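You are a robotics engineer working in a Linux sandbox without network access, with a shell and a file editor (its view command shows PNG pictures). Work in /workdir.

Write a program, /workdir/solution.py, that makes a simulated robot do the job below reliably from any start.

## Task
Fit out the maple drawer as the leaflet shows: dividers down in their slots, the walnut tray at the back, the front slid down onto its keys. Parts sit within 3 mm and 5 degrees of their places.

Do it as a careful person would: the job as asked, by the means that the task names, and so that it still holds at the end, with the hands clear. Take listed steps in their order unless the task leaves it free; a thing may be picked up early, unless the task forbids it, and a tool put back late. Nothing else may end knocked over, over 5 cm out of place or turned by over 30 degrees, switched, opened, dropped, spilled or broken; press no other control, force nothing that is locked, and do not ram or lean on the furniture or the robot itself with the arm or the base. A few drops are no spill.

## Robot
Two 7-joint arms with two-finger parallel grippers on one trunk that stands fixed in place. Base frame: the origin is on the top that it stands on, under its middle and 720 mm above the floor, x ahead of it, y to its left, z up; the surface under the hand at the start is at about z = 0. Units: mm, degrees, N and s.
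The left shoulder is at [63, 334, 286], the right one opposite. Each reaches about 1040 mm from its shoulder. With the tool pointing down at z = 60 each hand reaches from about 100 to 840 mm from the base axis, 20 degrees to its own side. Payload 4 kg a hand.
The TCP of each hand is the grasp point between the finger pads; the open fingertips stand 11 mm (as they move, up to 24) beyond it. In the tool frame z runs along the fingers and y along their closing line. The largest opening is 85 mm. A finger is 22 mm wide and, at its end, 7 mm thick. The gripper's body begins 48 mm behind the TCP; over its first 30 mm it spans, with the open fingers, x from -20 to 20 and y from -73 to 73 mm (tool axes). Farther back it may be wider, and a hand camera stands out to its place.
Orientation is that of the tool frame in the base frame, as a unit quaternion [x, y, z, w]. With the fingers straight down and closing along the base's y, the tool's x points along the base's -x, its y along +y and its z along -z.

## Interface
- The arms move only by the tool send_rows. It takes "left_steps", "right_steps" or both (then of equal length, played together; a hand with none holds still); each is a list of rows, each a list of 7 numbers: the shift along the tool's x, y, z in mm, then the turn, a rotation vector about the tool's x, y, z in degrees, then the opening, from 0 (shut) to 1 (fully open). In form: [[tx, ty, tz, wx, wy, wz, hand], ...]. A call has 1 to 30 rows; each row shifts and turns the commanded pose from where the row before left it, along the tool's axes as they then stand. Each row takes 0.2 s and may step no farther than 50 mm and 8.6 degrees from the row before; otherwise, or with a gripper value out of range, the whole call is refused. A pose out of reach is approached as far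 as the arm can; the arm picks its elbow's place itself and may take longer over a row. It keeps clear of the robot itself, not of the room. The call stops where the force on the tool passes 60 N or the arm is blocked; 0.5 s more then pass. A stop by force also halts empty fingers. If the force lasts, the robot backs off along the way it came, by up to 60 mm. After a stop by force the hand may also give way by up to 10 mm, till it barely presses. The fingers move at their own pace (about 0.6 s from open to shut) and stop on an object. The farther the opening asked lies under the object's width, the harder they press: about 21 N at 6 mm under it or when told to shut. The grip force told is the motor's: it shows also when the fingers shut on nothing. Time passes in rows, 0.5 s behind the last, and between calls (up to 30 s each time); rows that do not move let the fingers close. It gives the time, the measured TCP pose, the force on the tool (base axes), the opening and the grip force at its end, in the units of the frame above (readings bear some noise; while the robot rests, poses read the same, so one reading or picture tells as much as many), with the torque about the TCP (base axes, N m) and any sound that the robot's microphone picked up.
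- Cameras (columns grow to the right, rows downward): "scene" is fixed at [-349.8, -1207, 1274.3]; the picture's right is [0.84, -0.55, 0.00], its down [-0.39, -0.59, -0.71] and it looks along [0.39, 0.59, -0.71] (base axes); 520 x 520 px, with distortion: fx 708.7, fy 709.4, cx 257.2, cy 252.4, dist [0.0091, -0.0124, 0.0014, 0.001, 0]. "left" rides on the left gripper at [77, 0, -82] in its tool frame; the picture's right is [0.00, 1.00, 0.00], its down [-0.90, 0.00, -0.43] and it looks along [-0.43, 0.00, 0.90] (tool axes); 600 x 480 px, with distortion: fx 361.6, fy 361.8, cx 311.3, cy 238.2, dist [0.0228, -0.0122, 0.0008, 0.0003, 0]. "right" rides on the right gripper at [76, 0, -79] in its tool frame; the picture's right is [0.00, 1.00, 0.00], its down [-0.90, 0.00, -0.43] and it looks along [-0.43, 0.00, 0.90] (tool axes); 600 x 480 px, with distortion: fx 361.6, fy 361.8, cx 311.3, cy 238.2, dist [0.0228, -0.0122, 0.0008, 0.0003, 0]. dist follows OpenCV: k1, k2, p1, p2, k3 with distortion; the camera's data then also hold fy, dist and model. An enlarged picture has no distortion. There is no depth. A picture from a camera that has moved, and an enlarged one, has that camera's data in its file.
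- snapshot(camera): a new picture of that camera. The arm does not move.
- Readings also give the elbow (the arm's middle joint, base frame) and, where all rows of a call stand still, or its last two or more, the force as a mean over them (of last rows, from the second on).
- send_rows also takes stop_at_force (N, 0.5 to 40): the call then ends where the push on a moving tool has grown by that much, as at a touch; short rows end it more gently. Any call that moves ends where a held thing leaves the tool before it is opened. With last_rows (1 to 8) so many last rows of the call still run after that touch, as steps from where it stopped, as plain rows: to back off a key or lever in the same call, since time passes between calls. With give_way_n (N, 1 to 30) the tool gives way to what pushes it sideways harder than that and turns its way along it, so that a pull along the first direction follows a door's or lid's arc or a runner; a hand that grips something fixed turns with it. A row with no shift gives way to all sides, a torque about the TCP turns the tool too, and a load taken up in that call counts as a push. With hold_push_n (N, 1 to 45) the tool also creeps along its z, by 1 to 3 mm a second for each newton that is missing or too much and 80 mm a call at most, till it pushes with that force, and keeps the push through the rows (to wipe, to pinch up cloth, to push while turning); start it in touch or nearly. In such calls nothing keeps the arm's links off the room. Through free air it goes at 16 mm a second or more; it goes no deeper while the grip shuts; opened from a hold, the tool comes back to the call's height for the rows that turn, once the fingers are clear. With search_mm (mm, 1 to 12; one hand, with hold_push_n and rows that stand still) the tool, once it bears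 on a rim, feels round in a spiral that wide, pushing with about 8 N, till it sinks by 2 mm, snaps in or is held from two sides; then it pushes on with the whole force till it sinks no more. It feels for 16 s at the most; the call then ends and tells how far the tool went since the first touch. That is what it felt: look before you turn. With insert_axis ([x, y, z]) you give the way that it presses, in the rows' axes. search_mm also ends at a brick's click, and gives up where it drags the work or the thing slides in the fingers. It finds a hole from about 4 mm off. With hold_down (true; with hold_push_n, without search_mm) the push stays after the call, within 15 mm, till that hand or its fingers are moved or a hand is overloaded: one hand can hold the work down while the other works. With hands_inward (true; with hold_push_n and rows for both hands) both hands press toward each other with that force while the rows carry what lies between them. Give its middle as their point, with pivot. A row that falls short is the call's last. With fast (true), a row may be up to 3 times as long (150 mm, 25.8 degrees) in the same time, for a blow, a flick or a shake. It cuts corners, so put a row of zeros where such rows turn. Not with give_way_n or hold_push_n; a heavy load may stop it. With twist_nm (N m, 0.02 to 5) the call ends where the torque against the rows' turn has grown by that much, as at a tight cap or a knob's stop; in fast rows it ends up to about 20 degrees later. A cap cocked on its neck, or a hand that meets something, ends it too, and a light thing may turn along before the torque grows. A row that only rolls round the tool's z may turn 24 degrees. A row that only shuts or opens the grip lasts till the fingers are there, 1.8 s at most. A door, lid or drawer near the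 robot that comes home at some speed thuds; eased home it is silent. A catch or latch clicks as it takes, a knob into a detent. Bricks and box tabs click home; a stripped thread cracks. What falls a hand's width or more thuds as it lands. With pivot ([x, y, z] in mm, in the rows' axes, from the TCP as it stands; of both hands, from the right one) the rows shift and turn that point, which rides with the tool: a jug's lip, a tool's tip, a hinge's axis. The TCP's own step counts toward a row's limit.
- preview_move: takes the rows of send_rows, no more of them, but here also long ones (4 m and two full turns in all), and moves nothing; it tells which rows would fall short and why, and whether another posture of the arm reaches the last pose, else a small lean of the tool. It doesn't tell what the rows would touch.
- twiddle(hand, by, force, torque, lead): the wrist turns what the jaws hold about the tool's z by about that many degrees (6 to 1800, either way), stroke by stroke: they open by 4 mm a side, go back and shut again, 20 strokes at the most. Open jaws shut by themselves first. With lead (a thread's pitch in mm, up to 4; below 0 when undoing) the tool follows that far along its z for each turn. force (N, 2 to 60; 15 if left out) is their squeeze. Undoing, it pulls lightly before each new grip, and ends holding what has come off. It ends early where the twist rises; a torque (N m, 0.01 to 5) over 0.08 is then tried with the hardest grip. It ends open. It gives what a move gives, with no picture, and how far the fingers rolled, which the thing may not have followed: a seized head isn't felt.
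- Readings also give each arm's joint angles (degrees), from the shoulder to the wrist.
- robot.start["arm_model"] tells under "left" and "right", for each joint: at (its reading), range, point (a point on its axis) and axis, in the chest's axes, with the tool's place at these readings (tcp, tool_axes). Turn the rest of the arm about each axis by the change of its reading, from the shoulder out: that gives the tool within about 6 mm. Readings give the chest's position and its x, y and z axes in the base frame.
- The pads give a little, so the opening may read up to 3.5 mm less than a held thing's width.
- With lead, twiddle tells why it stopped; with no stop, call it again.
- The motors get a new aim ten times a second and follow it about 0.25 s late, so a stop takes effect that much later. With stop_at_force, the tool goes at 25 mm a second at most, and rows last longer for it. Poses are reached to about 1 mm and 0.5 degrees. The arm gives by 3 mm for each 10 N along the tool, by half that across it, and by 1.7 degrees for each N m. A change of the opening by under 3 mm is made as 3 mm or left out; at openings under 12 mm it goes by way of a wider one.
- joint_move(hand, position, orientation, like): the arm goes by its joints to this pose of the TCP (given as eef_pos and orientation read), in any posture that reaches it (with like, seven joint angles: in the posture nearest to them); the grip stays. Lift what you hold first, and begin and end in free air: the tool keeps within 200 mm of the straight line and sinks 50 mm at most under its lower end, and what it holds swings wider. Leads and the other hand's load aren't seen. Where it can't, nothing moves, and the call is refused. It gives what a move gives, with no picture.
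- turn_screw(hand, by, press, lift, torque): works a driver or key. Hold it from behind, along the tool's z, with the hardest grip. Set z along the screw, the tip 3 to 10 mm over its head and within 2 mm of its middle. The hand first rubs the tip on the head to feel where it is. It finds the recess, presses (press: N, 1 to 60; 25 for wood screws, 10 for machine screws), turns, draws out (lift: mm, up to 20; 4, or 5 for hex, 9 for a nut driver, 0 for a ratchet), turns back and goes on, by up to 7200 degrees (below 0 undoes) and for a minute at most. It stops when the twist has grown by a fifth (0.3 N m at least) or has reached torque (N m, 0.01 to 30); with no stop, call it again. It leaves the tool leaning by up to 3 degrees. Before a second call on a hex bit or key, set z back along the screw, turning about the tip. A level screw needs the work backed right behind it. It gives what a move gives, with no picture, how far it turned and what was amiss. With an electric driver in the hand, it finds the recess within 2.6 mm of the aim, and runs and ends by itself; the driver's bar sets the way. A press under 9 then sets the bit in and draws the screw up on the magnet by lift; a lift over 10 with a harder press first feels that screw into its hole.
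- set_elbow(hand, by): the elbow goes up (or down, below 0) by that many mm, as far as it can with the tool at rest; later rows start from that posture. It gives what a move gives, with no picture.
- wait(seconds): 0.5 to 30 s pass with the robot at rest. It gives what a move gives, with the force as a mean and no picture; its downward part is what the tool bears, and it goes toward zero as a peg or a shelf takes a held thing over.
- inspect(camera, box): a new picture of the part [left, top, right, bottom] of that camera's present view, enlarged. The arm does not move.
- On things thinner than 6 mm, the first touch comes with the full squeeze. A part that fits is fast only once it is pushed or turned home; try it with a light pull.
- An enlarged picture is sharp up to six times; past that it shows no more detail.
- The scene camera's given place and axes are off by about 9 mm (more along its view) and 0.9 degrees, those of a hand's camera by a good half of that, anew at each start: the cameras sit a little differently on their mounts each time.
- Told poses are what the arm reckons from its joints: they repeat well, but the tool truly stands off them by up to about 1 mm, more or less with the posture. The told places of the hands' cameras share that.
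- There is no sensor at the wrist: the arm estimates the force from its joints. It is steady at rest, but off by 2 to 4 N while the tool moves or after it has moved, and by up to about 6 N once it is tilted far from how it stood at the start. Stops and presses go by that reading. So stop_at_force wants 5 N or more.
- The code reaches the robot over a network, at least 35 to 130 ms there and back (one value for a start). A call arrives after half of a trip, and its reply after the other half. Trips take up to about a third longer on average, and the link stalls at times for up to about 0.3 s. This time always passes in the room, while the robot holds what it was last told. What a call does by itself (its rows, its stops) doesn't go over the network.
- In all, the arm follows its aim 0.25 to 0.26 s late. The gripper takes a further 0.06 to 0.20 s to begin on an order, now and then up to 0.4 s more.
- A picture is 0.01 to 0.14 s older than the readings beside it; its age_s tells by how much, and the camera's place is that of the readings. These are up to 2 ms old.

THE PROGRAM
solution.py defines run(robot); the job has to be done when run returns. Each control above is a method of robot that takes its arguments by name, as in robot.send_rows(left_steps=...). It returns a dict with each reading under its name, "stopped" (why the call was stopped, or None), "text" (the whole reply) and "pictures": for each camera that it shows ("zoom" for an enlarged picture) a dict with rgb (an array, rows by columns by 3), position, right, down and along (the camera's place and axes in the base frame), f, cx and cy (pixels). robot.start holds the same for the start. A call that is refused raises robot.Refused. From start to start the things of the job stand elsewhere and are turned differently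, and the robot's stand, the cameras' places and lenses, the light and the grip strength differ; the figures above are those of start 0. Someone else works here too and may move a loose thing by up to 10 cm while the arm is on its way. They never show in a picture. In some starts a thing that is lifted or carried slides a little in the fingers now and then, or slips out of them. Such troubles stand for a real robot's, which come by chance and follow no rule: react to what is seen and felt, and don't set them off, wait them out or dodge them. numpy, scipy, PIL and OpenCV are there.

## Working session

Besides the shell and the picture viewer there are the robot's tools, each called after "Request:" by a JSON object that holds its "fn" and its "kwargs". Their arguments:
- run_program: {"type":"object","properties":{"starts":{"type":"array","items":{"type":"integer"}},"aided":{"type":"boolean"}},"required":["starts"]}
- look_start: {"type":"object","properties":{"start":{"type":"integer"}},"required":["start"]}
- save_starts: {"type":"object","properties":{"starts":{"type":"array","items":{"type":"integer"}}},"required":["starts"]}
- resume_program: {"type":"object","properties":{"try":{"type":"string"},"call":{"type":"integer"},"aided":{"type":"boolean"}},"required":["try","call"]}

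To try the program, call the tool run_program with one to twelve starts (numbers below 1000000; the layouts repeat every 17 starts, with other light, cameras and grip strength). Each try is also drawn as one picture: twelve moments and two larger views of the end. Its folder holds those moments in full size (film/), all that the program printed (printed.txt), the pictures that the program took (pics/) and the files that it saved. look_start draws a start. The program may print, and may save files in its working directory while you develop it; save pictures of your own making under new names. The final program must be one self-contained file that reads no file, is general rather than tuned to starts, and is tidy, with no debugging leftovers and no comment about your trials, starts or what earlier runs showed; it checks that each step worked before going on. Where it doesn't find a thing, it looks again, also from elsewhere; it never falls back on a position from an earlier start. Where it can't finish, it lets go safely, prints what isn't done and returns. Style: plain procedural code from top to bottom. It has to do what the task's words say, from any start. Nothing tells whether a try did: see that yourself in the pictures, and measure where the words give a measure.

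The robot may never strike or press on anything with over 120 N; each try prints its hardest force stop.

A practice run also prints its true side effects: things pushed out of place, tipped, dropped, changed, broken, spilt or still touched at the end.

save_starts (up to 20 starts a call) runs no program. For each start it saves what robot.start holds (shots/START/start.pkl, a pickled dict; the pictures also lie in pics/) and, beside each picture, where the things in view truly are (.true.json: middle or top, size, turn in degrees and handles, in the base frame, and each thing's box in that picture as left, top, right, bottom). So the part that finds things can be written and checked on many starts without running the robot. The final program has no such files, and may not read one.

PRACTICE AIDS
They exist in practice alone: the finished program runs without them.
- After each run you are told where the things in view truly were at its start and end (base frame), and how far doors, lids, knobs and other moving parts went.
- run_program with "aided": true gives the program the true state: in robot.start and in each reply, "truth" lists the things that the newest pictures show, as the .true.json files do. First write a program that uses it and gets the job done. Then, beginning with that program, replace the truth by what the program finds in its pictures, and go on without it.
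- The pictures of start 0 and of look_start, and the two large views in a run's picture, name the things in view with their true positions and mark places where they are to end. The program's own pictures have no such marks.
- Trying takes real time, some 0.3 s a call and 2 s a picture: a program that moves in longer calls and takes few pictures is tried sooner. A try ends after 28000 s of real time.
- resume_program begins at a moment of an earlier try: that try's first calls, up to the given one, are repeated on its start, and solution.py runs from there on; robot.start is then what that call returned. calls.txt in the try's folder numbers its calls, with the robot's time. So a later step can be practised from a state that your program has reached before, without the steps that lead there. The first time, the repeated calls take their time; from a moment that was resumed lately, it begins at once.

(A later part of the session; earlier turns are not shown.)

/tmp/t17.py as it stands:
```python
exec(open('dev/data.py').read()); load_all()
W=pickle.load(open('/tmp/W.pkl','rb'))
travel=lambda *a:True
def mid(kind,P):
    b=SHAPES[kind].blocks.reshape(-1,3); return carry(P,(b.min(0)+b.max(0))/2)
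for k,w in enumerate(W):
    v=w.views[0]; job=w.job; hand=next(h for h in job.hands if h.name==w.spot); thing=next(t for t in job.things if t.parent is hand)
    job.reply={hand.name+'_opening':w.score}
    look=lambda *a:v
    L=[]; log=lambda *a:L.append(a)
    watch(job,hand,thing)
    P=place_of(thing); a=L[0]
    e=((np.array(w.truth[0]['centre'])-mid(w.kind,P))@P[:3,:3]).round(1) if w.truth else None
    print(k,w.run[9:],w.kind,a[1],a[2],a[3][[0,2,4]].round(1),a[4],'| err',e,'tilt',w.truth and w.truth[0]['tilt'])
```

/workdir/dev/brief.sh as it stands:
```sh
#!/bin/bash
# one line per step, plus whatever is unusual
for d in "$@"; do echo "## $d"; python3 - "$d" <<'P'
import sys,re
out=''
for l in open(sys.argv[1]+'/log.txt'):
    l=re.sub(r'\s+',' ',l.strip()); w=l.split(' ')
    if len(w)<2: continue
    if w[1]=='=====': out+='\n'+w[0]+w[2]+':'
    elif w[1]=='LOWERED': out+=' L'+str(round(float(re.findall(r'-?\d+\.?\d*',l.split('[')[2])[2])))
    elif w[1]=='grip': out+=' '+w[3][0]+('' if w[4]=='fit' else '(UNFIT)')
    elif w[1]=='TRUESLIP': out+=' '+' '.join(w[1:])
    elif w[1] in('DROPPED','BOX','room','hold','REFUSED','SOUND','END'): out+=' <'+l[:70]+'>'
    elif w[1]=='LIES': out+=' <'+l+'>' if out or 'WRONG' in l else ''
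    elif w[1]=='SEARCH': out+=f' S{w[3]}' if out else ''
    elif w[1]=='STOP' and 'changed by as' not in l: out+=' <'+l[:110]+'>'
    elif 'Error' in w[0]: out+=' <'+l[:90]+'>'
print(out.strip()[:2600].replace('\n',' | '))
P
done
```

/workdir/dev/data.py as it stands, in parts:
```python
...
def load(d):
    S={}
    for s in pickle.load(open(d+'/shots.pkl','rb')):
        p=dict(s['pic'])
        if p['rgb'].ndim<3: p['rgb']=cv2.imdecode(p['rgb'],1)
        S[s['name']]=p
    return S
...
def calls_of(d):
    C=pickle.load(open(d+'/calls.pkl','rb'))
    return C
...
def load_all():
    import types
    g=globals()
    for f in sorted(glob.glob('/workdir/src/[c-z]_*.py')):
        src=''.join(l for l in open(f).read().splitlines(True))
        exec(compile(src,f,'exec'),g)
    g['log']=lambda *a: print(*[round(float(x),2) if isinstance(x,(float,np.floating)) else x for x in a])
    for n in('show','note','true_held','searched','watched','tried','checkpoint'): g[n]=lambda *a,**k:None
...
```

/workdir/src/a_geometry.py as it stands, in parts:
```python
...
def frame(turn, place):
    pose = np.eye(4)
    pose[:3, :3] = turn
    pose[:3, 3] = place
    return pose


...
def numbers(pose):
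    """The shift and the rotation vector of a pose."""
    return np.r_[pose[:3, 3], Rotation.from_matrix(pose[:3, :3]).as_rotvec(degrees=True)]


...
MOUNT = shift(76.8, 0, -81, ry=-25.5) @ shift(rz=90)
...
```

View /workdir/start0/pics/000_scene.png

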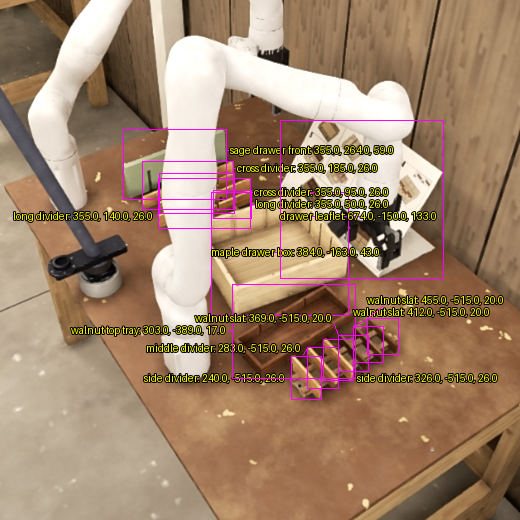

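```bash
cd /workdir; cat > /tmp/t19.py <<'E'
exec(open('dev/data.py').read()); load_all()
for d in ['runs/017_start0','runs/017_start7','runs/017_start8','runs/017_start9']:
    C=calls_of(d)
    for h in('left','right'):
        A=[];b=[];Z=[]
        for name,kw,r in C:
            if name in('snapshot',) and isinstance(r,dict) and kw['camera']==h:
                p=r['pictures'][h]
                R=Rotation.from_matrix(np.stack([p[k] for k in('right','down','along')],1)).as_matrix()
                H=frame(R,p['position'])@inv(MOUNT)
                e=H[:3,3]-r[h+'_eef_pos']
                A.append(np.c_[np.eye(3),H[:3,:3]]); b.append(e)
        A=np.vstack(A);b=np.concatenate(b)
        x=np.linalg.lstsq(A,b,rcond=None)[0]
        print(d,h,len(b)//3,'base',x[:3],'tool',x[3:],'res',(A@x-b).std().round(2))
E
python3 /tmp/t19.py; python3 /tmp/t17.py
```

```text
0 start9 long 0.69 0.69 [ 0.5 -0.3 -0.3] [0.69 0.61 0.49 0.53] | err [-1.1  0.4 -0.5] tilt 0
1 start9 long 0.66 0.52 [-1.4 -2.9  0.6] [0.52 0.42 0.39 0.37] | err [1.6 0.1 2.4] tilt 0
2 start9 cross 0.63 0.63 [0.4 0.1 0. ] [0.62 0.62 0.56 0.56] | err [-1.  -0.8 -0.4] tilt 0
3 start9 cross 0.66 0.67 [0.4 0.2 0. ] [0.66 0.66 0.61 0.61] | err [-0.6 -0.  -0.5] tilt 0
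4 start9 middle 0.67 0.63 [ 0.2 -0.3 -0.1] [0.61 0.61 0.42 0.42] | err [-0.6 -0.8 -0.3] tilt 0
5 start9 side 0.7 0.55 [-1.3  3.1 -2.5] [0.54 0.49 0.44 0.45] | err [-0.4 -0.6 -0.6] tilt 3
6 start9 side 0.68 0.58 [ 0.5 -0.1  0.1] [0.57 0.51 0.51 0.54] | err [-0.5 -0.4  0.7] tilt 0
7 start9 tray 0.68 0.64 [ 0.2  1.  -0. ] [0.64 0.64 0.65 0.65] | err [-0.6 -0.7 -1.8] tilt 0
8 start9 slat 0.63 0.54 [-0.6 -0.1  0.2] [0.53 0.53 0.53 0.53] | err [-0.3 -0.2  1. ] tilt 0
9 start9 slat 0.66 0.45 [ 0.3 -1.  -0.7] [0.41 0.41 0.42 0.42] | err [-1.8  0.4  2. ] tilt 0
10 start9 slat 0.65 0.48 [-0.  -0.5 -0.8] [0.45 0.45 0.47 0.47] | err [-1.4 -0.4  1.6] tilt 0
11 start9 front 0.59 0.46 [0.8 0.8 0.1] [0.46 0.49 0.46 0.54] | err [-1.8 -0.5 -1.9] tilt 0
12 start0 long 0.68 0.55 [ 0.4 -5.   0.4] [0.55 0.45 0.41 0.41] | err [-1.1  0.7  0.1] tilt 0
13 start0 long 0.68 0.58 [ 0.2 -2.  -0.1] [0.58 0.45 0.43 0.43] | err [-1.  -0.2  1.9] tilt 0
14 start0 cross 0.57 0.58 [ 0.5 -4.4  0.2] [0.58 0.58 0.51 0.51] | err [-1.   1.   2.6] tilt 0
15 start0 cross 0.54 0.66 [ 0.2 -2.4 -0. ] [0.66 0.66 0.6  0.6 ] | err [-1.4  0.2  2.7] tilt 1
16 start0 middle 0.63 0.58 [ 0.2 -2.   0.3] [0.57 0.57 0.37 0.37] | err [-1.4 -0.1  2.7] tilt 0
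17 start0 side 0.67 0.58 [-0.5 -1.7 -0.5] [0.58 0.48 0.49 0.49] | err [ 0.9 -0.3  3. ] tilt 0
18 start0 side 0.68 0.58 [ 0.4 -2.   0.3] [0.57 0.49 0.46 0.47] | err [-1.5  0.4  3.1] tilt 0
19 start0 tray 0.54 0.57 [ 0.2 -1.5 -0.2] [0.57 0.57 0.55 0.55] | err [-0.2  0.3  1.9] tilt 1
20 start0 slat 0.65 0.61 [ 0.3 -0.3 -0.5] [0.6  0.6  0.61 0.61] | err [-0.7  0.   0.3] tilt 0
21 start0 slat 0.74 0.53 [ 0.3 -1.7 -0.3] [0.52 0.52 0.55 0.55] | err [-1.   0.4  3. ] tilt 0
22 start0 slat 0.75 0.53 [ 0.2 -1.6 -0.2] [0.53 0.53 0.54 0.54] | err [-0.2 -0.   2.9] tilt 0
23 start0 front 0.46 0.66 [ 0.3 -3.8 -0.3] [0.68 0.45 0.6  0.45] | err [-0.5 -0.7  3.4] tilt 1
24 start8 long 0.49 0.5 [0.4 0.2 0.1] [0.5  0.4  0.44 0.44] | err [ 0.9  1.  -1.3] tilt 0
25 start8 long 0.59 0.57 [-0.4 -4.2  0.4] [0.56 0.42 0.42 0.43] | err [-0.5  0.7  1.3] tilt 0
26 start8 long 0.57 0.57 [-1.3 -0.4  7.7] [0.56 0.41 0.42 0.42] | err [-0.9  0.   1.2] tilt 7
27 start8 long 0.58 0.55 [-0.3 -0.1  9.5] [0.54 0.44 0.42 0.42] | err [-1.2 -0.1  0.8] tilt 9
28 start8 cross 0.63 0.54 [-1.6 -0.5  0.3] [0.51 0.51 0.5  0.5 ] | err [ 0.9  0.8 -0.3] tilt 1
29 start8 cross 0.64 0.44 [-1.4  0.2  0.9] [0.43 0.43 0.44 0.44] | err [-0.1  1.7 -0.7] tilt 1
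30 start8 cross 0.65 0.5 [ 0.4  1.4 12.3] [0.5  0.5  0.47 0.47] | err [0.2 0.8 0.2] tilt 12
31 start8 middle 0.63 0.6 [0.9 1.5 0. ] [0.59 0.59 0.36 0.36] | err [-0.7  1.   0.5] tilt 0
32 start8 side 0.62 0.62 [ 0.1 -4.3 -0.9] [0.61 0.52 0.52 0.6 ] | err [-1.   1.   2.8] tilt 1
33 start8 side 0.68 0.68 [ -0.6 -11.5  -0.1] [0.68 0.56 0.56 0.53] | err [ 0.8 -1.6  1.1] tilt 0
34 start8 tray 0.57 0.59 [ 1.1 -1.6  0.1] [0.59 0.59 0.58 0.58] | err [-1.4  1.   3.5] tilt 0
35 start8 slat 0.67 0.59 [-0.9  1.3 -0.3] [0.56 0.56 0.57 0.57] | err [ 1.  -0.3  1.3] tilt 0
36 start8 slat 0.69 0.54 [-1.3  1.7 -0.3] [0.53 0.53 0.53 0.53] | err [ 1.8 -0.4  1.3] tilt 0
37 start8 slat 0.62 0.61 [ 3.2 -0.2  2.6] [0.6  0.6  0.63 0.63] | err [ 0.2 -1.  -1.2] tilt 176
38 start8 front 0.56 0.61 [ 4.1  1.9 -0.1] [0.62 0.29 0.58 0.29] | err [-5.4 -1.5 -2.4] tilt 0
39 start8 front 0.59 0.41 [-0.4 -0.3 -1.7] [0.41 0.42 0.39 0.43] | err [-3.6  1.3  0.8] tilt 1
40 start8 front 0.6 0.44 [ 2.7 -0.6 -1.4] [0.45 0.34 0.42 0.35] | err [-4.3  1.5  1. ] tilt 0
41 start8 front 0.59 0.46 [ 2.7 -0.8 -1.1] [0.45 0.35 0.43 0.36] | err [-4.   2.   1.2] tilt 0
42 start8 front 0.6 0.4 [ 1.7 -0.5 -1. ] [0.4  0.43 0.38 0.44] | err [-3.   1.   0.4] tilt 0
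43 start7 long 0.65 0.51 [1.  0.2 0.2] [0.52 0.43 0.4  0.37] | err [ 0.3  1.  -0.1] tilt 0
44 start7 long 0.64 0.52 [0.9 0.3 0. ] [0.52 0.42 0.39 0.39] | err [0.7 0.2 0.6] tilt 0
45 start7 long 0.6 0.5 [-1.7  0.2 -7.5] [0.5  0.39 0.36 0.36] | err [0.5 0.1 0.4] tilt 8
46 start7 long 0.63 0.53 [ 3.4 -1.1 17.4] [0.53 0.43 0.41 0.4 ] | err [0.2 0.7 1.1] tilt 17
47 start7 long 0.55 0.44 [ -1.3  -2.5 -15.2] [0.42 0.32 0.29 0.28] | err [0.6 1.1 3.6] tilt 15
48 start7 long 0.64 0.53 [ 2.8 -0.7 15.8] [0.53 0.43 0.4  0.38] | err [0.4 0.6 0.9] tilt 15
49 start7 long 0.54 0.45 [ -1.4  -2.4 -15.2] [0.43 0.32 0.29 0.28] | err [0.7 1.1 2.9] tilt 15
50 start7 long 0.63 0.52 [0.9 1.  9. ] [0.52 0.42 0.39 0.38] | err [-0.2  0.8  0.3] tilt 9
51 start7 long 0.58 0.44 [-1.7  1.2 -7.6] [0.45 0.35 0.34 0.32] | err [ 0.7  1.  -0.3] tilt 8
52 start7 long 0.64 0.56 [ 4.  -1.5 17.5] [0.58 0.46 0.44 0.41] | err [0.9 0.7 0.6] tilt 18
53 start7 long 0.54 0.47 [ -1.5  -2.2 -15.8] [0.46 0.35 0.33 0.32] | err [0.1 1.5 3.5] tilt 16
54 start7 cross 0.6 0.57 [-0.4  0.5  0.2] [0.57 0.57 0.5  0.5 ] | err [0.9 0.  0.2] tilt 0
55 start7 cross 0.57 0.63 [ 0.1  0.1 -0.4] [0.61 0.61 0.56 0.56] | err [0.2 0.8 0.3] tilt 0
56 start7 cross 0.56 0.58 [ 0.1  1.2 -0.2] [0.57 0.57 0.52 0.52] | err [0.7 1.4 0.5] tilt 0
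57 start7 middle 0.67 0.59 [ 0.8 -0.   0. ] [0.58 0.58 0.34 0.34] | err [-0.8 -1.2  0.2] tilt 0
58 start7 side 0.66 0.58 [ 0.2  0.  -0.4] [0.57 0.48 0.47 0.46] | err [-0.3 -1.3  0.6] tilt 0
59 start7 side 0.67 0.53 [ 0.3 -0.2 -0.1] [0.52 0.46 0.47 0.46] | err [ 0.5 -0.  -0.2] tilt 0
60 start7 side 0.66 0.54 [-0.7  0.1 -0.1] [0.52 0.43 0.39 0.38] | err [0.9 0.6 0. ] tilt 0
61 start7 tray 0.52 0.5 [-0.6  1.1  0.1] [0.49 0.49 0.44 0.44] | err [-0.2  0.3 -0.8] tilt 1
62 start7 slat 0.64 0.56 [0.4 0.4 0.7] [0.55 0.55 0.59 0.59] | err [-0.6  0.7  0.1] tilt 0
63 start7 slat 0.65 0.57 [-0.3  1.2 -0.4] [0.54 0.54 0.57 0.57] | err [ 0.1 -0.4 -0. ] tilt 0
64 start7 slat 0.59 0.63 [-0.5 -0.7 -0.5] [0.62 0.62 0.58 0.58] | err [1.3 0.  2.5] tilt 0
65 start7 front 0.48 0.64 [ 1.5 -4.5 -0.2] [0.65 0.43 0.57 0.42] | err [-2.1  0.7  3.5] tilt 0Traceback (most recent call last):
  File "/tmp/t19.py", line 11, in <module>
    e=H[:3,3]-r[h+'_eef_pos']
              ~^^^^^^^^^^^^^^
KeyError: 'left_eef_pos'
```

```bash
cd /workdir; cat > /tmp/t19.py <<'E'
exec(open('dev/data.py').read()); load_all()
for d in ['runs/017_start0','runs/017_start7','runs/017_start8','runs/017_start9']:
    C=calls_of(d)
    for h in('left','right'):
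        A=[];b=[];Z=[]
        for name,kw,r in C:
            if isinstance(r,dict) and h+'_eef_pos' in r: last=r
            if name in('snapshot',) and isinstance(r,dict) and kw['camera']==h:
                p=r['pictures'][h]
                R=Rotation.from_matrix(np.stack([p[k] for k in('right','down','along')],1)).as_matrix()
                H=frame(R,p['position'])@inv(MOUNT)
                e=H[:3,3]-last[h+'_eef_pos']
                A.append(np.c_[np.eye(3),H[:3,:3]]); b.append(e)
        A=np.vstack(A);b=np.concatenate(b)
        x=np.linalg.lstsq(A,b,rcond=None)[0]
        print(d,h,len(b)//3,'base',x[:3],'tool',x[3:],'res',(A@x-b).std().round(2))
print([ (n,list(r.keys())) for n,k,r in C if n=='snapshot'][0])
E
python3 /tmp/t19.py
```

```text
runs/017_start0 left 27 base [-0.58 -0.99  0.03] tool [ 0.17 -0.05 -0.57] res 0.15
runs/017_start0 right 57 base [-0.02  0.65 -1.16] tool [-0.96 -0.05  1.7 ] res 0.15
runs/017_start7 left 68 base [-1.   -0.21  0.32] tool [ 0.14 -0.04 -0.24] res 0.16
runs/017_start7 right 52 base [ 0.55  0.6  -0.85] tool [ 0.19 -0.05 -0.15] res 0.16
runs/017_start8 left 61 base [-0.96 -0.53  0.14] tool [ 0.1   0.08 -0.46] res 0.16
runs/017_start8 right 63 base [ 0.3   0.54 -1.07] tool [ 0.11  0.06 -0.52] res 0.16
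runs/017_start9 left 49 base [0.88 0.85 0.53] tool [ 0.09 -0.01 -0.14] res 0.17
runs/017_start9 right 37 base [-0.07 -0.84 -1.09] tool [ 0.08 -0.03 -0.4 ] res 0.17
('snapshot', ['stopped', 'text', 'taken', 'truth', 'pictures', 'n'])
```

```bash
cd /workdir; cat > /tmp/t20.py <<'E'
exec(open('dev/data.py').read()); load_all()
import os
for k in sorted(map(int,os.listdir('shots'))):
    s=pickle.load(open(f'shots/{k}/start.pkl','rb'))
    if k==0: print(list(s.keys())); print(s['text'][:1500]); print({a:b for a,b in s['pictures']['right'].items() if a!='rgb'}); print(s['arm_model']['right'].keys())
    row=[]
    for h in('left','right'):
        p=s['pictures'][h]
        R=Rotation.from_matrix(np.stack([p[k] for k in('right','down','along')],1)).as_matrix()
        E=frame(Rotation.from_quat(s[h+'_orientation']).as_matrix(),s[h+'_eef_pos'])
        m=numbers(inv(MOUNT)@inv(E)@frame(R,p['position']))
        row+= [(inv(E)@frame(R,p['position']))[:3,3], m[3:], np.array(s['arm_model'][h]['tcp'])+s['chest position']-s[h+'_eef_pos']]
    print(k,*row)
E
python3 /tmp/t20.py
```

```text
['stopped', 'text', 't', 'left_eef_pos', 'left_orientation', 'left_ft_force', 'left_ft_torque', 'left_opening', 'left_grip_force', 'left_joint angles', 'left_elbow', 'right_eef_pos', 'right_orientation', 'right_ft_force', 'right_ft_torque', 'right_opening', 'right_grip_force', 'right_joint angles', 'right_elbow', 'chest position', 'chest axes', 'pictures', 'arm_model']
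t: 0.0
left_eef_pos: [459.1, -27.0, 370.7]
left_orientation: [0.0, 1.0, 0.0, 0.0]
left_ft_force: [0.0, 0.0, 0.0]
left_ft_torque: [0.0, 0.0, 0.0]
left_opening: 85.3
left_grip_force: 0.0
left_joint angles: [35.9, 32.8, -13.0, 50.6, 7.1, 97.2, 134.0]
left_elbow: [247.0, 201.0, 639.9]
right_eef_pos: [371.8, -504.6, 324.8]
right_orientation: [0.0, 1.0, 0.0, 0.0]
right_ft_force: [0.0, 0.0, 0.0]
right_ft_torque: [0.0, 0.0, 0.0]
right_opening: 85.3
right_grip_force: 0.1
right_joint angles: [-1.5, 7.0, 32.0, 96.7, -3.8, 77.4, -145.8]
right_elbow: [114.0, -338.0, 703.0]
chest position: [0.0, 0.1, 285.9]
chest axes: [[1.0, 0.0, 0.0], [0.0, 1.0, 0.0], [0.0, 0.0, 1.0]]
{'position': array([ 295.8, -504.1,  402.8]), 'right': array([ 0.,  1., -0.]), 'down': array([ 0.9 , -0.  ,  0.43]), 'along': array([ 0.43, -0.  , -0.9 ]), 'f': 361.6, 'cx': 311.3, 'cy': 238.2, 'fy': 361.8, 'dist': array([ 0.02, -0.01,  0.  ,  0.  ,  0.  ]), 'model': 'radial', 'age_s': 0.084}
dict_keys(['at', 'range', 'point', 'axis', 'slides', 'tcp', 'tool_axes'])
0 [ 77.5  -1.3 -81.9] [-0.01 -0.01  0.01] [0.  0.  0.3] [ 76.    0.5 -78. ] [-0.02 -0.02  0.02] [0.  0.  0.1]
1 [ 77.6   1.  -81.6] [ 0.04 -0.    0.06] [0.  0.3 0. ] [ 76.14  -0.15 -80.55] [0.09 0.06 0.02] [0.4 0.1 0. ]
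2 [ 75.9   -0.55 -81.8 ] [0.05 0.01 0.09] [-0.1  0.1  0.2] [ 77.58  -0.16 -80.21] [0.16 0.01 0.14] [ 0.   0.2 -0.2]
3 [ 76.8   -0.85 -81.5 ] [0.   0.03 0.01] [ 0.2 -0.1  0. ] [ 77.4    0.16 -80.8 ] [-0.05  0.   -0.05] [ 0.1 -0.1  0. ]
4 [ 76.    0.7 -81.8] [ 0.03 -0.12  0.09] [-0.1 -0.1  0.3] [ 77.1  -0.8 -80.4] [ 0.1  -0.06  0.07] [-0.2  0.   0.1]
5 [ 75.94  -0.42 -81.65] [ 0.01  0.09 -0.  ] [-0.1  0.3 -0. ] [ 77.14  -0.35 -80.45] [ 0.04  0.02 -0.  ] [ 0.3  0.3 -0.1]
6 [ 77.04  -0.8  -81.55] [-0.02 -0.03 -0.06] [0.1 0.2 0.2] [ 77.14   0.71 -80.45] [ 0.03 -0.03 -0.12] [0.1 0.1 0.1]
7 [ 77.9  -0.4 -81.6] [-0.09  0.05  0.04] [ 0.1  0.2 -0.1] [ 76.34   0.71 -80.05] [-0.1  -0.04  0.07] [ 0.2  0.2 -0.3]
8 [ 77.94  -0.2  -81.56] [ 0.04 -0.04 -0.05] [-0.1  0.3 -0.2] [ 76.68   0.49 -80.61] [ 0.07  0.05 -0.12] [0.1 0.4 0. ]
9 [ 76.    1.2 -81.8] [ 0.02 -0.08 -0.03] [-0.3  0.4  0.4] [ 76.8   -0.99 -80.3 ] [ 0.05 -0.02 -0.03] [0.2 0.1 0.1]
10 [ 77.7   1.1 -81.8] [0.05 0.04 0.11] [-0.1  0.5  0.3] [ 76.14  -0.05 -80.45] [0.07 0.06 0.1 ] [0.  0.3 0.3]
11 [ 77.7   -0.62 -81.3 ] [-0.03  0.08 -0.04] [ 0.   0.3 -0.1] [ 76.76   0.65 -80.65] [-0.02 -0.03 -0.  ] [0.5 0.2 0.1]
12 [ 77.26   0.6  -81.65] [-0.01 -0.13  0.04] [ 0.  -0.1  0.1] [ 76.4  -0.4 -80.7] [ 0.01 -0.09  0.03] [-0.1  0.  -0.1]
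13 [ 76.54  -0.62 -81.45] [-0.05  0.07  0.07] [-0.1  0.2 -0.4] [ 77.04   0.31 -80.75] [-0.07  0.    0.  ] [0.3 0.1 0. ]
14 [ 77.76  -0.06 -81.44] [-0.04  0.   -0.07] [-0.2  0.5  0.1] [ 76.7   0.4 -80.5] [0.02 0.   0.01] [0.  0.1 0.2]
15 [ 78.06   0.09 -81.54] [-0.03  0.06 -0.09] [-0.1  0.2 -0.3] [ 76.4   0.5 -80.7] [ 0.07 -0.02 -0.03] [0.2 0.  0. ]
16 [ 77.5   1.  -81.7] [0.07 0.03 0.03] [ 0.1  0.  -0.2] [ 76.04   0.26 -80.75] [ 0.07 -0.04  0.01] [ 0.   0.2 -0.1]
```

```bash
cd /workdir; ls runs/017_start7 | head -20; grep -n "def watch" -A26 solution.py; grep -E "SLIDE|LOWERED|=====|TRUE" runs/017_start7/log.txt | head -70
```

```text
calls.pkl
calls.txt
film
film.png
fit030tray.jpg
fit056front.jpg
fit058box.jpg
fit066box.jpg
fit068long.jpg
fit074box.jpg
fit074long.jpg
fit076obs.jpg
fit079box.jpg
fit079long.jpg
fit088box.jpg
fit088long.jpg
fit091long.jpg
fit097box.jpg
fit097long.jpg
fit101obs.jpg
1022:def watch(job, hand, thing):
1023-    """Let the other hand's camera tell how a part sits between the fingers, for it may have slid."""
1024-    other, place, spot = hand.other, place_of(thing), middle_of(thing)
1025-
1026-    def drawback(pose):
1027-        sight = spot - (pose @ MOUNT)[:3, 3]
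1028-        return (strain(other, pose) + posture(other, pose).turn / 20 - 60 * abs(sight @ place[:3, 1]) / norm(sight)
1029-                + max(0, 200 - other.side * (pose[1, 3] - spot[1])) + max(0, abs(pose[0, 3] - 350) - 190))
1030-
1031-    travel(job, other, min((view_pose(spot, yaw, distance, pitch) for yaw in range(0, 360, 10)
1032-                            for distance in (480, 560) for pitch in (-30, -42)), key=drawback))
1033-    view = look(job, other, spot, thing.shape.size[0] + 70)
1034-    watched(job, view, hand, thing) #dev
1035-    others = obstacles(job, thing)
1036-    tipping = 8 if thing.kind == 'tray' else 0.5
1037-    pose, score = settle([view], thing.shape, place, (4, 1, 12, tipping, 10, 0.3), others, 4000)
1038-    pose = refine([view], thing.shape, pose, (2, 1, 10, tipping, 8, 0.3), others, place)
1039-    slide = numbers(inv(place) @ pose)
1040-    log('SLIDE', round(score, 2), slide); show(view, [(thing.shape, pose, others)], 'obs') #dev
1041-    slide *= np.abs(slide) > [3.5, 99, 2.5, 0.7 if thing.kind == 'tray' else 99, 0.6, 99]
1042-    if score > GOOD_SCORE - 0.07:
1043-        put(thing, place @ shift(*slide))
1044-
1045-
1046-def hand_over(job, thing, parent, seats):
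1047-    """Hold a part out, so that the other hand can take it by its top."""
1048-    giver, taker = thing.parent, thing.parent.other
--
1369:def watched(job, view, hand, thing):
1370-    P = place_of(thing); t = _true(thing.kind, _mid(thing, P))
1371-    DEV.notes.append(('watch', [(view.n, view.eye, view.blockers)], thing.kind, hand.name, P, told(job, hand, 'opening'), [t] if t else [], pickle.dumps(_bare(job))))
1372-def tried(job, thing):
1373-    if thing.kind in globals().get('DROPS', ()) and not thing.lost and not any(thing is t for t in DEV.dropped):
1374-        DEV.drop = True; DEV.dropped.append(thing)
1375-def _slim(r):
1376-    r = dict(r)
1377-    if r.get('pictures'): r['pictures'] = {k: {a: (cv2.imencode('.png', b)[1] if a == 'rgb' else b) for a, b in p.items()} for k, p in r['pictures'].items()}
1378-    return r
1379-class _Spy:
1380-    def __init__(s, robot):
1381-        s._r = robot; s.start = robot.start; s.Refused = robot.Refused; DEV.calls.append(('start', {}, _slim(robot.start)))
1382-    def __getattr__(s, name):
1383-        def call(**kw):
1384-            if name == 'send_rows' and DEV.drop:
1385-                key = next(k for k in kw if k.endswith('_steps')); rows = [list(r) for r in kw[key]]
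1386-                if rows[0][6] == 0 and len(rows) > 8:
1387-                    DEV.drop = False; k = int(DEV.rng.integers(3, len(rows)-3)); rows = rows[:k+5]
1388-                    for r in rows[k:k+3]: r[6] = 0.6
1389-                    rows += [[0]*7]*2
1390-                    r = dict(call(**{key: rows[:30]})); r['stopped'] = 'forced drop'
1391-                    if r[key[:-5]+'opening'] > 2: r = dict(call(**{key: [[0]*7]*2})); r['stopped'] = 'forced drop'
1392-                    return r
1393-            DEV.n += 1
1394-            try: r = getattr(s._r, name)(**kw)
1395-            except s.Refused as e:
[56] ===== long
[74] TRUE [-0.   0.9  0.1] tilt 0
[76] SLIDE 0.54 [ 0.28  1.1   0.07  0.79  0.02 -0.03]
[79] TRUE [1.1 1.5 0.5] tilt 0
[82] LOWERED 1.2 [ 0.13  0.79 -0.16  0.06  0.43 -0.01] [0.9, -0.5, 2.9]
[88] ===== long
[97] TRUE [0.2 0.2 0.9] tilt 0
[101] SLIDE 0.55 [ 0.41  1.07  0.38  0.29 -0.07 -0.1 ]
[104] TRUE [1.4 0.8 0.1] tilt 0
[106] LOWERED 1.2 [ 1.44  0.46 59.46  0.16 -0.02 -0.17] [-0.4, 1.6, -0.3]
[107] LOWERED 1.7 [ 1.6   0.51 58.55  0.09 -0.5  -0.01] [0.7, 0.8, -0.3]
[108] LOWERED 2.2 [ 0.11  0.07 58.26 -0.12 -0.23 -0.01] [0.4, -0.2, 0.0]
[112] TRUESLIP [1.8 0.3 0.8] tilt 8
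[114] SLIDE 0.51 [-2.51  0.72 -0.01  0.63 -7.62 -0.06]
[117] TRUE [-1.2  1.1  0.9] tilt 0
[119] LOWERED 1.2 [ 0.41 -0.31 56.47 -0.11  0.26 -0.38] [0.5, -2.5, 2.2]
[121] LOWERED 1.7 [-1.31 -0.37 28.85  0.07 -0.17 -0.39] [-0.6, -3.3, 1.5]
[122] LOWERED 2.2 [-1.27  0.85 28.75 -0.07 -0.15 -0.06] [-0.7, -0.7, 0.5]
[126] TRUESLIP [-2.1  0.8  0.8] tilt 17
[128] SLIDE 0.47 [ 3.05  1.45 -1.39  0.13 17.12 -0.24]
[131] TRUESLIP [4.  0.7 0.9] tilt 0
[133] LOWERED 1.2 [-0.84 -0.01 54.79  0.05 -0.64  0.04] [-0.1, 1.8, -0.2]
[135] LOWERED 1.7 [-1.3  -0.16 29.49 -0.25  0.71 -0.23] [0.4, 0.4, 1.7]
[136] LOWERED 2.2 [ 0.4   0.88 28.39  0.18 -0.25  0.05] [1.1, 0.4, 2.7]
[140] TRUESLIP [3.6 1.2 0.9] tilt 15
[142] SLIDE 0.45 [ -2.12   0.62   0.47   0.99 -15.2    0.2 ]
[145] TRUE [-1.7  0.9  1. ] tilt 0
[147] LOWERED 1.2 [ 0.56 -0.2  56.13 -0.   -0.01  0.07] [-0.5, -2.6, 2.7]
[149] LOWERED 1.7 [-1.7   0.22 28.92  0.1  -0.35 -0.35] [-0.9, -1.1, 1.3]
[150] LOWERED 2.2 [ 0.48  1.04 28.93 -0.06  0.08  0.23] [-1.7, 0.7, 0.4]
[154] TRUESLIP [-1.9  0.8  0.8] tilt 15
[156] SLIDE 0.56 [ 2.4   1.52 -1.28  0.24 15.47 -0.25]
[159] TRUESLIP [3.9 0.8 0.8] tilt 0
[161] LOWERED 1.2 [-1.54 -1.01 32.23  0.22  0.08 -0.26] [1.2, 0.8, -0.9]
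[162] LOWERED 1.7 [-0.7   0.09 28.43 -0.06 -0.12 -0.13] [-0.1, 0.3, 1.4]
[163] LOWERED 2.2 [ 0.86  0.49 28.33 -0.04 -0.12 -0.38] [-0.4, 1.2, 1.6]
[167] TRUESLIP [3.8 1.1 1.3] tilt 15
[169] SLIDE 0.46 [ -1.85   0.19   0.94   1.13 -15.26   0.21]
[172] TRUE [-1.7  1.2  0.8] tilt 0
[174] LOWERED 1.2 [ 0.55 -0.72 58.41 -0.02  0.51 -0.13] [1.3, -0.4, 2.4]
[175] LOWERED 1.7 [ 0.3   0.06 58.19 -0.25 -0.12  0.2 ] [0.8, -1.3, 1.0]
[176] LOWERED 2.2 [-0.25  0.33 56.09 -0.09 -0.14  0.19] [1.0, -3.6, 0.9]
[180] TRUESLIP [-1.9  0.9  1.6] tilt 9
[182] SLIDE 0.56 [ 0.72  0.82  1.55  0.55  8.85 -0.14]
[185] TRUE [1.1 1.6 1.3] tilt 0
[187] LOWERED 1.2 [-0.01  0.2  57.99 -0.1  -0.52 -0.4 ] [-1.0, 3.0, 2.2]
[188] LOWERED 1.7 [ 0.14 -0.26 58.    0.02 -0.13 -0.08] [-1.0, 1.6, 1.6]
[189] LOWERED 2.2 [ 0.6   0.24 57.29 -0.   -0.29 -0.08] [-0.6, -0.3, 0.7]
[193] TRUESLIP [1.5 1.2 1.2] tilt 8
[195] SLIDE 0.47 [-1.73  0.79  0.95  0.6  -7.87 -0.12]
[198] TRUE [-0.9  1.   1.8] tilt 0
[200] LOWERED 1.2 [ 0.    0.47 56.14  0.04  0.2  -0.32] [0.2, -3.1, 1.8]
[202] LOWERED 1.7 [-0.66 -0.2  29.23 -0.1  -0.19 -0.32] [-0.1, -2.4, 2.7]
[203] LOWERED 2.2 [-0.85 -0.07 29.14 -0.13  0.07  0.09] [-0.2, -0.3, 2.4]
[207] TRUESLIP [-1.9  1.2 -0.2] tilt 18
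[209] SLIDE 0.38 [ 3.48  0.89 -1.42  0.59 17.54  0.07]
[212] TRUESLIP [4.6 1.2 0.2] tilt 0
[214] LOWERED 1.2 [-0.86  0.34 56.58 -0.05 -0.21 -0.01] [-0.4, 0.9, 1.2]
[216] LOWERED 1.7 [-0.68 -0.2  27.88  0.09 -0.14 -0.41] [-0.3, 1.1, 2.8]
[217] LOWERED 2.2 [ 0.69  0.66 27.59 -0.13 -0.12  0.14] [0.0, 0.9, 2.3]
[221] TRUESLIP [3.1 1.6 1.9] tilt 16
[223] SLIDE 0.49 [ -2.96   0.93   0.73   1.12 -15.89   0.2 ]
[226] TRUESLIP [-2.2  0.8  2.2] tilt 0
[229] LOWERED 1.2 [ 0.51 -0.09 -0.96 -0.15  0.07  0.12] [-1.3, -0.8, 0.3]
[235] ===== cross
[254] TRUE [ 0.5 -0.2  0.7] tilt 0
[256] SLIDE 0.58 [ 1.44  0.36 -0.06  0.91  0.2   0.1 ]
[259] TRUE [ 1.  -0.5 -0.1] tilt 0
[263] LOWERED 1.2 [-0.52  0.07  0.27 -0.07  0.01 -0.03] [0.5, 1.5, 1.0]
[269] ===== cross
```

```bash
cd /workdir; dev/brief.sh runs/014_* runs/016_* runs/017_*
```

```text
## runs/014_start22
<[31] STOP ['right hand out of reach, approached as far as the arm can: row 28 (row 28: joint 6 at its end (1 i> S0.38 <[57] LIES [355.0, 363.0, 59.0] 180.0 tilt 0 found [352. 378. 68.] tilt 19 WRONG> | [57]long: l L0 | [78]long: l L59 L59 L58 TRUESLIP [0.7 0.7 1.1] tilt 8 L0 | [110]cross: l L0 | [132]cross: l L0 | [154]middle: r L-1 | [176]side: r L1 | [198]side: r L1 | [222]tray: r L0 | [243]slat: r L0 | [263]slat: r L1 | [283]slat: r L-1 | [303]front: r <[311] STOP ['right hand out of reach, approached as far as the arm can: row 23 (row 23: joint 6 at its end (1 > S0.37 <[319] LIES [356.0, 364.0, 59.0] 180.0 tilt 0 found [355. 376. 63.] tilt 15 WRONG> l S0.38 <[336] LIES [356.0, 364.0, 59.0] 180.0 tilt 0 found [356. 377. 65.] tilt 164 WRONG> l(UNFIT) S0.36 <[353] LIES [356.0, 364.0, 59.0] 180.0 tilt 0 found [355. 377. 63.] tilt 164 WRONG> l(UNFIT) S0.37 <[368] LIES [356.0, 364.0, 59.0] 180.0 tilt 0 found [357. 377. 66.] tilt 164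 WRONG> l(UNFIT) S0.37 <[385] LIES [356.0, 364.0, 59.0] 180.0 tilt 0 found [355. 376. 63.] tilt 16 WRONG> l S0.38 <[402] LIES [356.0, 364.0, 59.0] 180.0 tilt 0 found [356. 377. 65.] tilt 165 WRONG> l(UNFIT) S0.37 <[419] LIES [356.0, 364.0, 59.0] 180.0 tilt 0 found [355. 377. 65.] tilt 16 WRONG> l S0.37 <[434] LIES [357.0, 364.0, 59.0] 180.0 tilt 0 found [355. 377. 66.] tilt 164 WRONG> <RuntimeError: a front part does not go into its place> <[436] END 1211 s real>
## runs/014_start4
[59]long: l L0 | [82]long: l L0 | [103]cross: l L58 L57 L33 TRUESLIP [ 0.1 0.1 -0.6] tilt 13 L0 | [137]cross: l L0 | [159]middle: r L0 | [181]side: r L0 | [203]side: r L1 | [227]tray: r L0 | [249]slat: r L0 | [269]slat: r L0 | [289]slat: r L-1 | [309]front: l TRUESLIP [ 1.4 -1. 4.7] tilt 1 L15 <[338] END 980 s real>
## runs/016_start0
<[28] STOP ["right hand out of reach, approached as far as the arm can: row 10 (row 10: the arm would meet the > S0.63 <[31] LIES [303.0, -389.0, 17.0] 4.0 tilt 0 found [ 303. -388. 16.] tilt 0 OK> S0.57 <[56] LIES [355.0, 264.0, 59.0] -180.0 tilt 0 found [355. 263. 59.] tilt 0 OK> | [56]long: l L0 | [77]long: l L0 | [98]cross: l TRUESLIP [ 0.1 -0.8 -4.1] tilt 0 L0 | [120]cross: l L0 | [142]middle: r TRUESLIP [-3. 0.6 2.1] tilt 0 L0 | [166]side: r L8 L7 L7 S0.61 <[200] LIES [483.0, -140.0, 38.0] -8.0 tilt 12 found [ 483. -139. 37.] tilt 12 OK> r L4 L4 L4 | [224]side: r L1 | [248]tray: r L0 | [271]slat: r L0 | [291]slat: r TRUESLIP [ 0.9 0.2 11.8] tilt 15 L5 L2 S0.58 <[320] LIES [379.0, -225.0, 81.0] -98.0 tilt 18 found [ 379. -225. 80.] tilt 18 OK> r TRUESLIP [ 0.9 0.6 13. ] tilt 15 L1 S0.63 <[352] LIES [381.0, -222.0, 81.0] 82.0 tilt 15 found [ 381. -222. 81.] tilt 165 OK> r(UNFIT) <[358] hold out 0.86 [ 368.69 13.94 220.02 0.34 -122.23 -121.93]> <[360] REFUSED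 joint_move it found no way there; nothing moved> l <[371] hold out 0.8 [ 368.69 13.94 220.02 0.34 -122.23 -121.93]> <[373] REFUSED joint_move it found no way there; nothing moved> l <[384] hold out 0.8 [ 368.69 13.94 220.02 0.34 -122.23 -121.93]> <[386] REFUSED joint_move it found no way there; nothing moved> l(UNFIT) <[399] hold out -12.38 [373.78 -9.97 229.07 48.54 10.92 15.14]> r <[414] STOP ['right hand out of reach, approached as far as the arm can: row 29 (row 29: joint 5, 7 at its end > TRUESLIP [-0.2 0.6 -1.7] tilt 167 <[417] STOP ['right hand out of reach, approached as far as the arm can: row 1 (row 1: joint 5, 7 at its end (1> <[418] STOP ['right hand out of reach, approached as far as the arm can: row 1 (row 1: joint 5, 7 at its end (1> TRUESLIP [ 0.6 0.5 -0. ] tilt 167 <[420] STOP ['right hand out of reach, approached as far as the arm can: row 1 (row 1: joint 5, 7 at its end (1> L89 <[421] STOP ['right hand out of reach, approached as far as the arm can: row 1 (row 1: joint 5, 7 at its end (1> L88 <[422] STOP ['right hand out of reach, approached as far as the arm can: row 1 (row 1: joint 5, 7 at its end (1> L88 <[423] STOP ['right hand out of reach, approached as far as the arm can: row 1 (row 1: joint 5, 7 at its end (1> <[424] STOP ['right hand out of reach, approached as far as the arm can: row 3 (row 3: joint 5, 7 at its end (1> TRUESLIP [-0.3 0.7 0.7] tilt 167 <[427] STOP ['right hand out of reach, approached as far as the arm can: row 1 (row 1: joint 5, 7 at its end (1> <[428] STOP ['right hand out of reach, approached as far as the arm can: row 1 (row 1: joint 5, 7 at its end (1> TRUESLIP [-0.5
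## runs/016_start1
<[57] STOP ["left hand out of reach, approached as far as the arm can: row 10 (row 10: the arm would meet the r> S0.6 <[62] LIES [305.0, 263.0, 59.0] 180.0 tilt 0 found [305. 264. 59.] tilt 0 OK> | [62]long: l L1 | [83]long: l L0 | [104]cross: l TRUESLIP [-3.2 -0.8 -0.2] tilt 0 L58 L57 L57 TRUESLIP [-3.2 -0.9 -0.1] tilt 7 L58 L33 L33 TRUESLIP [-2.9 -0.4 -2.3] tilt 11 L1 | [152]cross: l L0 | [176]middle: r L0 | [204]side: r L0 | [232]side: r L1 | [254]tray: r S0.57 <[270] LIES [271.0, -370.0, 17.0] 2.0 tilt 0 found [ 272. -370. 16.] tilt 0 OK> r L19 L18 L18 TRUESLIP [ 2.9 -0.2 1.6] tilt 8 L0 | [301]slat: r L0 | [321]slat: r L-1 | [341]slat: r L-1 | [361]front: r L15 <[389] END 1243 s real>
## runs/016_start2
[56]long: <[56] room 6.55 [ -6. -10.39 0. ] 0.0> l L0 | [87]long: l L0 | [108]cross: l L1 | [130]cross: l L0 | [152]middle: r L0 | [178]side: r L1 | [201]side: r L1 | [223]tray: r TRUESLIP [3.6 0.2 2. ] tilt 1 L18 L17 L17 TRUESLIP [3.6 0.8 1.8] tilt 8 TRUESLIP [3.3 0.7 0.9] tilt 0 L0 | [254]slat: r L0 | [275]slat: r L0 | [295]slat: r L0 | [315]front: l L15 l L15 <[367] STOP ["left hand out of reach, approached as far as the arm can: row 23 (row 23: the arm would meet the > <[369] END 1172 s real>
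## runs/016_start3
<[3] STOP ['right hand out of reach, approached as far as the arm can: row 24 (row 24: joint 1, 6 at its end (1> S0.7 <[28] LIES [374.0, -291.0, 17.0] -2.0 tilt 0 found [ 374. -289. 15.] tilt 0 OK> S0.62 <[39] LIES [374.0, -291.0, 17.0] -2.0 tilt 0 found [ 374. -290. 15.] tilt 0 OK> S0.59 <[69] LIES [389.0, 447.0, 53.0] -165.0 tilt 0 found [389. 447. 54.] tilt 0 OK> | [69]long: <[69] room 3.8 [-4. -6.93 0. ] 0.0> l L1 | [100]long: l TRUESLIP [-0.6 1. -4. ] tilt 0 L0 | [121]cross: l L0 | [143]cross: l L0 | [165]middle: r L0 | [193]side: r L1 | [218]side: r TRUESLIP [ 0.5 0.6 -9.9] tilt 1 L1 | [242]tray: r L0 | [262]slat: r L0 | [283]slat: r L0 | [303]slat: r L-1 | [323]front: l L14 <[353] END 1115 s real>
## runs/016_start5
[55]long: l L0 | [78]long: l L0 | [99]cross: l L0 | [121]cross: l L0 | [143]middle: r L0 | [167]side: r L0 | [189]side: r L1 | [213]tray: r L0 | [234]slat: r L0 | [254]slat: r L0 | [274]slat: r L0 | [294]front: l L15 <[320] END 991 s real>
## runs/016_start6
[58]long: l L0 | [79]long: l L0 | [100]cross: l L0 | [122]cross: l L0 | [146]middle: r L2 | [169]side: r L0 | [193]side: r L0 | [217]tray: r L-1 | [237]slat: r L0 | [257]slat: r L0 | [277]slat: r L0 | [297]front: l(UNFIT) <[307] hold out 0.82 [ 364.02 -52.13 221.64 -6.59 -121.76 125.59]> r(UNFIT) <[320] hold out 1.17 [ 364.02 -52.13 221.64 -6.59 -121.76 125.59]> r(UNFIT) <[333] hold out -9.19 [372.7 26.54 265.22 -30.56 0.67 -8.87]> l TRUESLIP [ 0.4 -0.8 -1.8] tilt 179 TRUESLIP [ 1. -1.2 0.2] tilt 179 L70 L70 L70 TRUESLIP [ 0.9 -1.5 0.9] tilt 180 TRUESLIP [ 1.8 -0.7 1. ] tilt 180 L70 L70 L69 TRUESLIP [ 2.4 -1. 2. ] tilt 180 TRUESLIP [ 2.4 -0.9 1.5] tilt 180 L70 L70 L69 TRUESLIP [ 2.7 -0.6 2.2] tilt 180 TRUESLIP [ 1. -1. 0.4] tilt 180 L70 L70 L70 TRUESLIP [ 1.9 -1. 1.2] tilt 180 TRUESLIP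 [ 1. -0.6 1.2] tilt 180 L70 L70 L70 TRUESLIP [ 1.9 -0.4 2.4] tilt 180 TRUESLIP [ 1.9 -0.9 0.4] tilt 180 L71 L71 L70 TRUESLIP [ 1.7 -1.2 1.4] tilt 180 TRUESLIP [ 1.9 -0.7 0.6] tilt 180 L70 L70 L70 TRUESLIP [ 1.9 -1.3 1.5] tilt 179 TRUESLIP [ 2. -0.9 0.2] tilt 180 L71 L71 L70 TRUESLIP [ 2.4 -1.3 0.8] tilt 180 TRUESLIP [ 2.5 -1.2 0.8] tilt 180 L70 L70 L69 TRUESLIP [ 2.9 -0.4 2. ] tilt 180 TRUESLIP [ 2.4 -0.4 1.3] tilt 179 L70 L69 L69 TRUESLIP [ 3.1 -0.6 2. ] tilt 180 TRUESLIP [ 0.6 -0.1 0.7] tilt 180 L70 L70 L70 TRUESLIP [ 1.6 -0.2 0.9] tilt 179 TRUESLIP [ 1.6 -0.9 1.4] tilt 180 L70 L70 L70 <RuntimeError: a front part does not go into its place> <[467] END 1642 s real>
## runs/017_start0
[56]long: l TRUESLIP [-1.3 0.6 -4.9] tilt 0 L0 | [78]long: l L1 | [101]cross: r L2 | [134]cross: r L0 | [160]middle: r L1 | [183]side: r L1 | [209]side: r L2 | [235]tray: r L-1 | [258]slat: r L0 | [280]slat: r L-1 | [305]slat: r L-1 | [332]front: l L15 <[365] END 1151 s real>
## runs/017_start7
[56]long: <[56] room 3.6 [-4. -6.93 0. ] 0.0> l L0 | [88]long: l L59 L59 L58 TRUESLIP [1.8 0.3 0.8] tilt 8 L56 L29 L29 TRUESLIP [-2.1 0.8 0.8] tilt 17 TRUESLIP [4. 0.7 0.9] tilt 0 L55 L29 L28 TRUESLIP [3.6 1.2 0.9] tilt 15 L56 L29 L29 TRUESLIP [-1.9 0.8 0.8] tilt 15 TRUESLIP [3.9 0.8 0.8] tilt 0 L32 L28 L28 TRUESLIP [3.8 1.1 1.3] tilt 15 L58 L58 L56 TRUESLIP [-1.9 0.9 1.6] tilt 9 L58 L58 L57 TRUESLIP [1.5 1.2 1.2] tilt 8 L56 L29 L29 TRUESLIP [-1.9 1.2 -0.2] tilt 18 TRUESLIP [4.6 1.2 0.2] tilt 0 L57 L28 L28 TRUESLIP [3.1 1.6 1.9] tilt 16 TRUESLIP [-2.2 0.8 2.2] tilt 0 L-1 | [235]cross: <[235] room 1.85 [ 2. -3.46 0. ] 0.0> l L0 | [269]cross: r L0 r L0 | [320]middle: r L0 | [345]side: r L10 L9 L9 S0.58 <[380] LIES [450.0, 23.0, 38.0] 15.0 tilt 12 found [449. 23. 38.] tilt 12 OK> l L1 | [403]side: r L1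 | [427]tray: l L0 | [455]slat: r L0 | [480]slat: r L0 | [502]slat: r L3 | [524]front: l L14 <[555] END 1880 s real>
## runs/017_start8
[57]long: <[57] room 8.37 [ -0. -16. 0.] 0.0> l TRUESLIP [1. 1.4 3.2] tilt 0 L-1 | [89]long: r TRUESLIP [-0.9 0.2 -2.9] tilt 0 L62 L62 L60 TRUESLIP [-2.9 -0. 1.1] tilt 7 L60 L60 L58 TRUESLIP [-3.7 -0.2 1.2] tilt 9 L1 | [138]cross: l L1 | [162]cross: l TRUESLIP [-1.8 1.1 -0.5] tilt 2 L36 L30 L30 TRUESLIP [-3.6 1.2 2. ] tilt 12 L-1 | [199]middle: r L-1 | [225]side: r L4 L4 L4 | [255]side: r TRUESLIP [ 0.2 -1.6 -10.4] tilt 0 L2 | [281]tray: r L0 | [303]slat: r <[310] STOP stopped in row 6 (right hand): the held thing left the tool; the commanded []> <[310] DROPPED slat [ 369.83 -416.07 62.01]> S0.41 <[323] LIES [369.0, -415.0, 20.0] -90.0 tilt 0 found [ 371. -416. 19.] tilt 3 OK> r L-1 | [344]slat: r TRUESLIP [ 1. -0. 2.9] tilt 0 L0 | [366]slat: r <[373] STOP stopped in row 6 (right hand): the held thing left the tool; the commanded []> <[373] DROPPED slat [ 455.81 -416.65 62.07]> S0.41 <[384] LIES [454.0, -415.0, 20.0] -90.0 tilt 0 found [ 455. -416. 19.] tilt 178 OK> r(UNFIT) <[390] hold out 0.87 [ 368.69 13.94 220.02 0.34 -122.23 -121.93]> <[392] REFUSED joint_move it found no way there; nothing moved> l <[402] STOP ['right hand out of reach, approached as far as the arm can: row 16 (row 16: joint 6, 7 at its end > TRUESLIP [ 2.5 -0.5 -1.4] tilt 176 TRUESLIP [ 3. -1.3 3. ] tilt 179 L0 | [419]front: l TRUESLIP [-1.3 -1.4 2.5] tilt 0 L16 l TRUESLIP [-2.7 1.6 0.3] tilt 1 L14 l TRUESLIP [-0.4 1.7 4.9] tilt 1 L15 l TRUESLIP [-0.4 1.6 3.2] tilt 0 L15 l TRUESLIP [0.1 1.4 2.7] tilt 1 L15 <[554] END 1761 s real>
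## runs/017_start9
[59]long: <[59] room 7.91 [ -0. -20. 0.] 0.0> l L0 | [91]long: r L2 | [116]cross: l L1 | [143]cross: l L1 | [167]middle: l L0 | [190]side: l TRUESLIP [-0.3 -0.5 2.5] tilt 3 L0 | [214]side: r L0 | [239]tray: l L1 | [263]slat: r L0 | [288]slat: r L3 | [310]slat: r L0 | [332]front: l L14 <[369] END 1131 s real>
```

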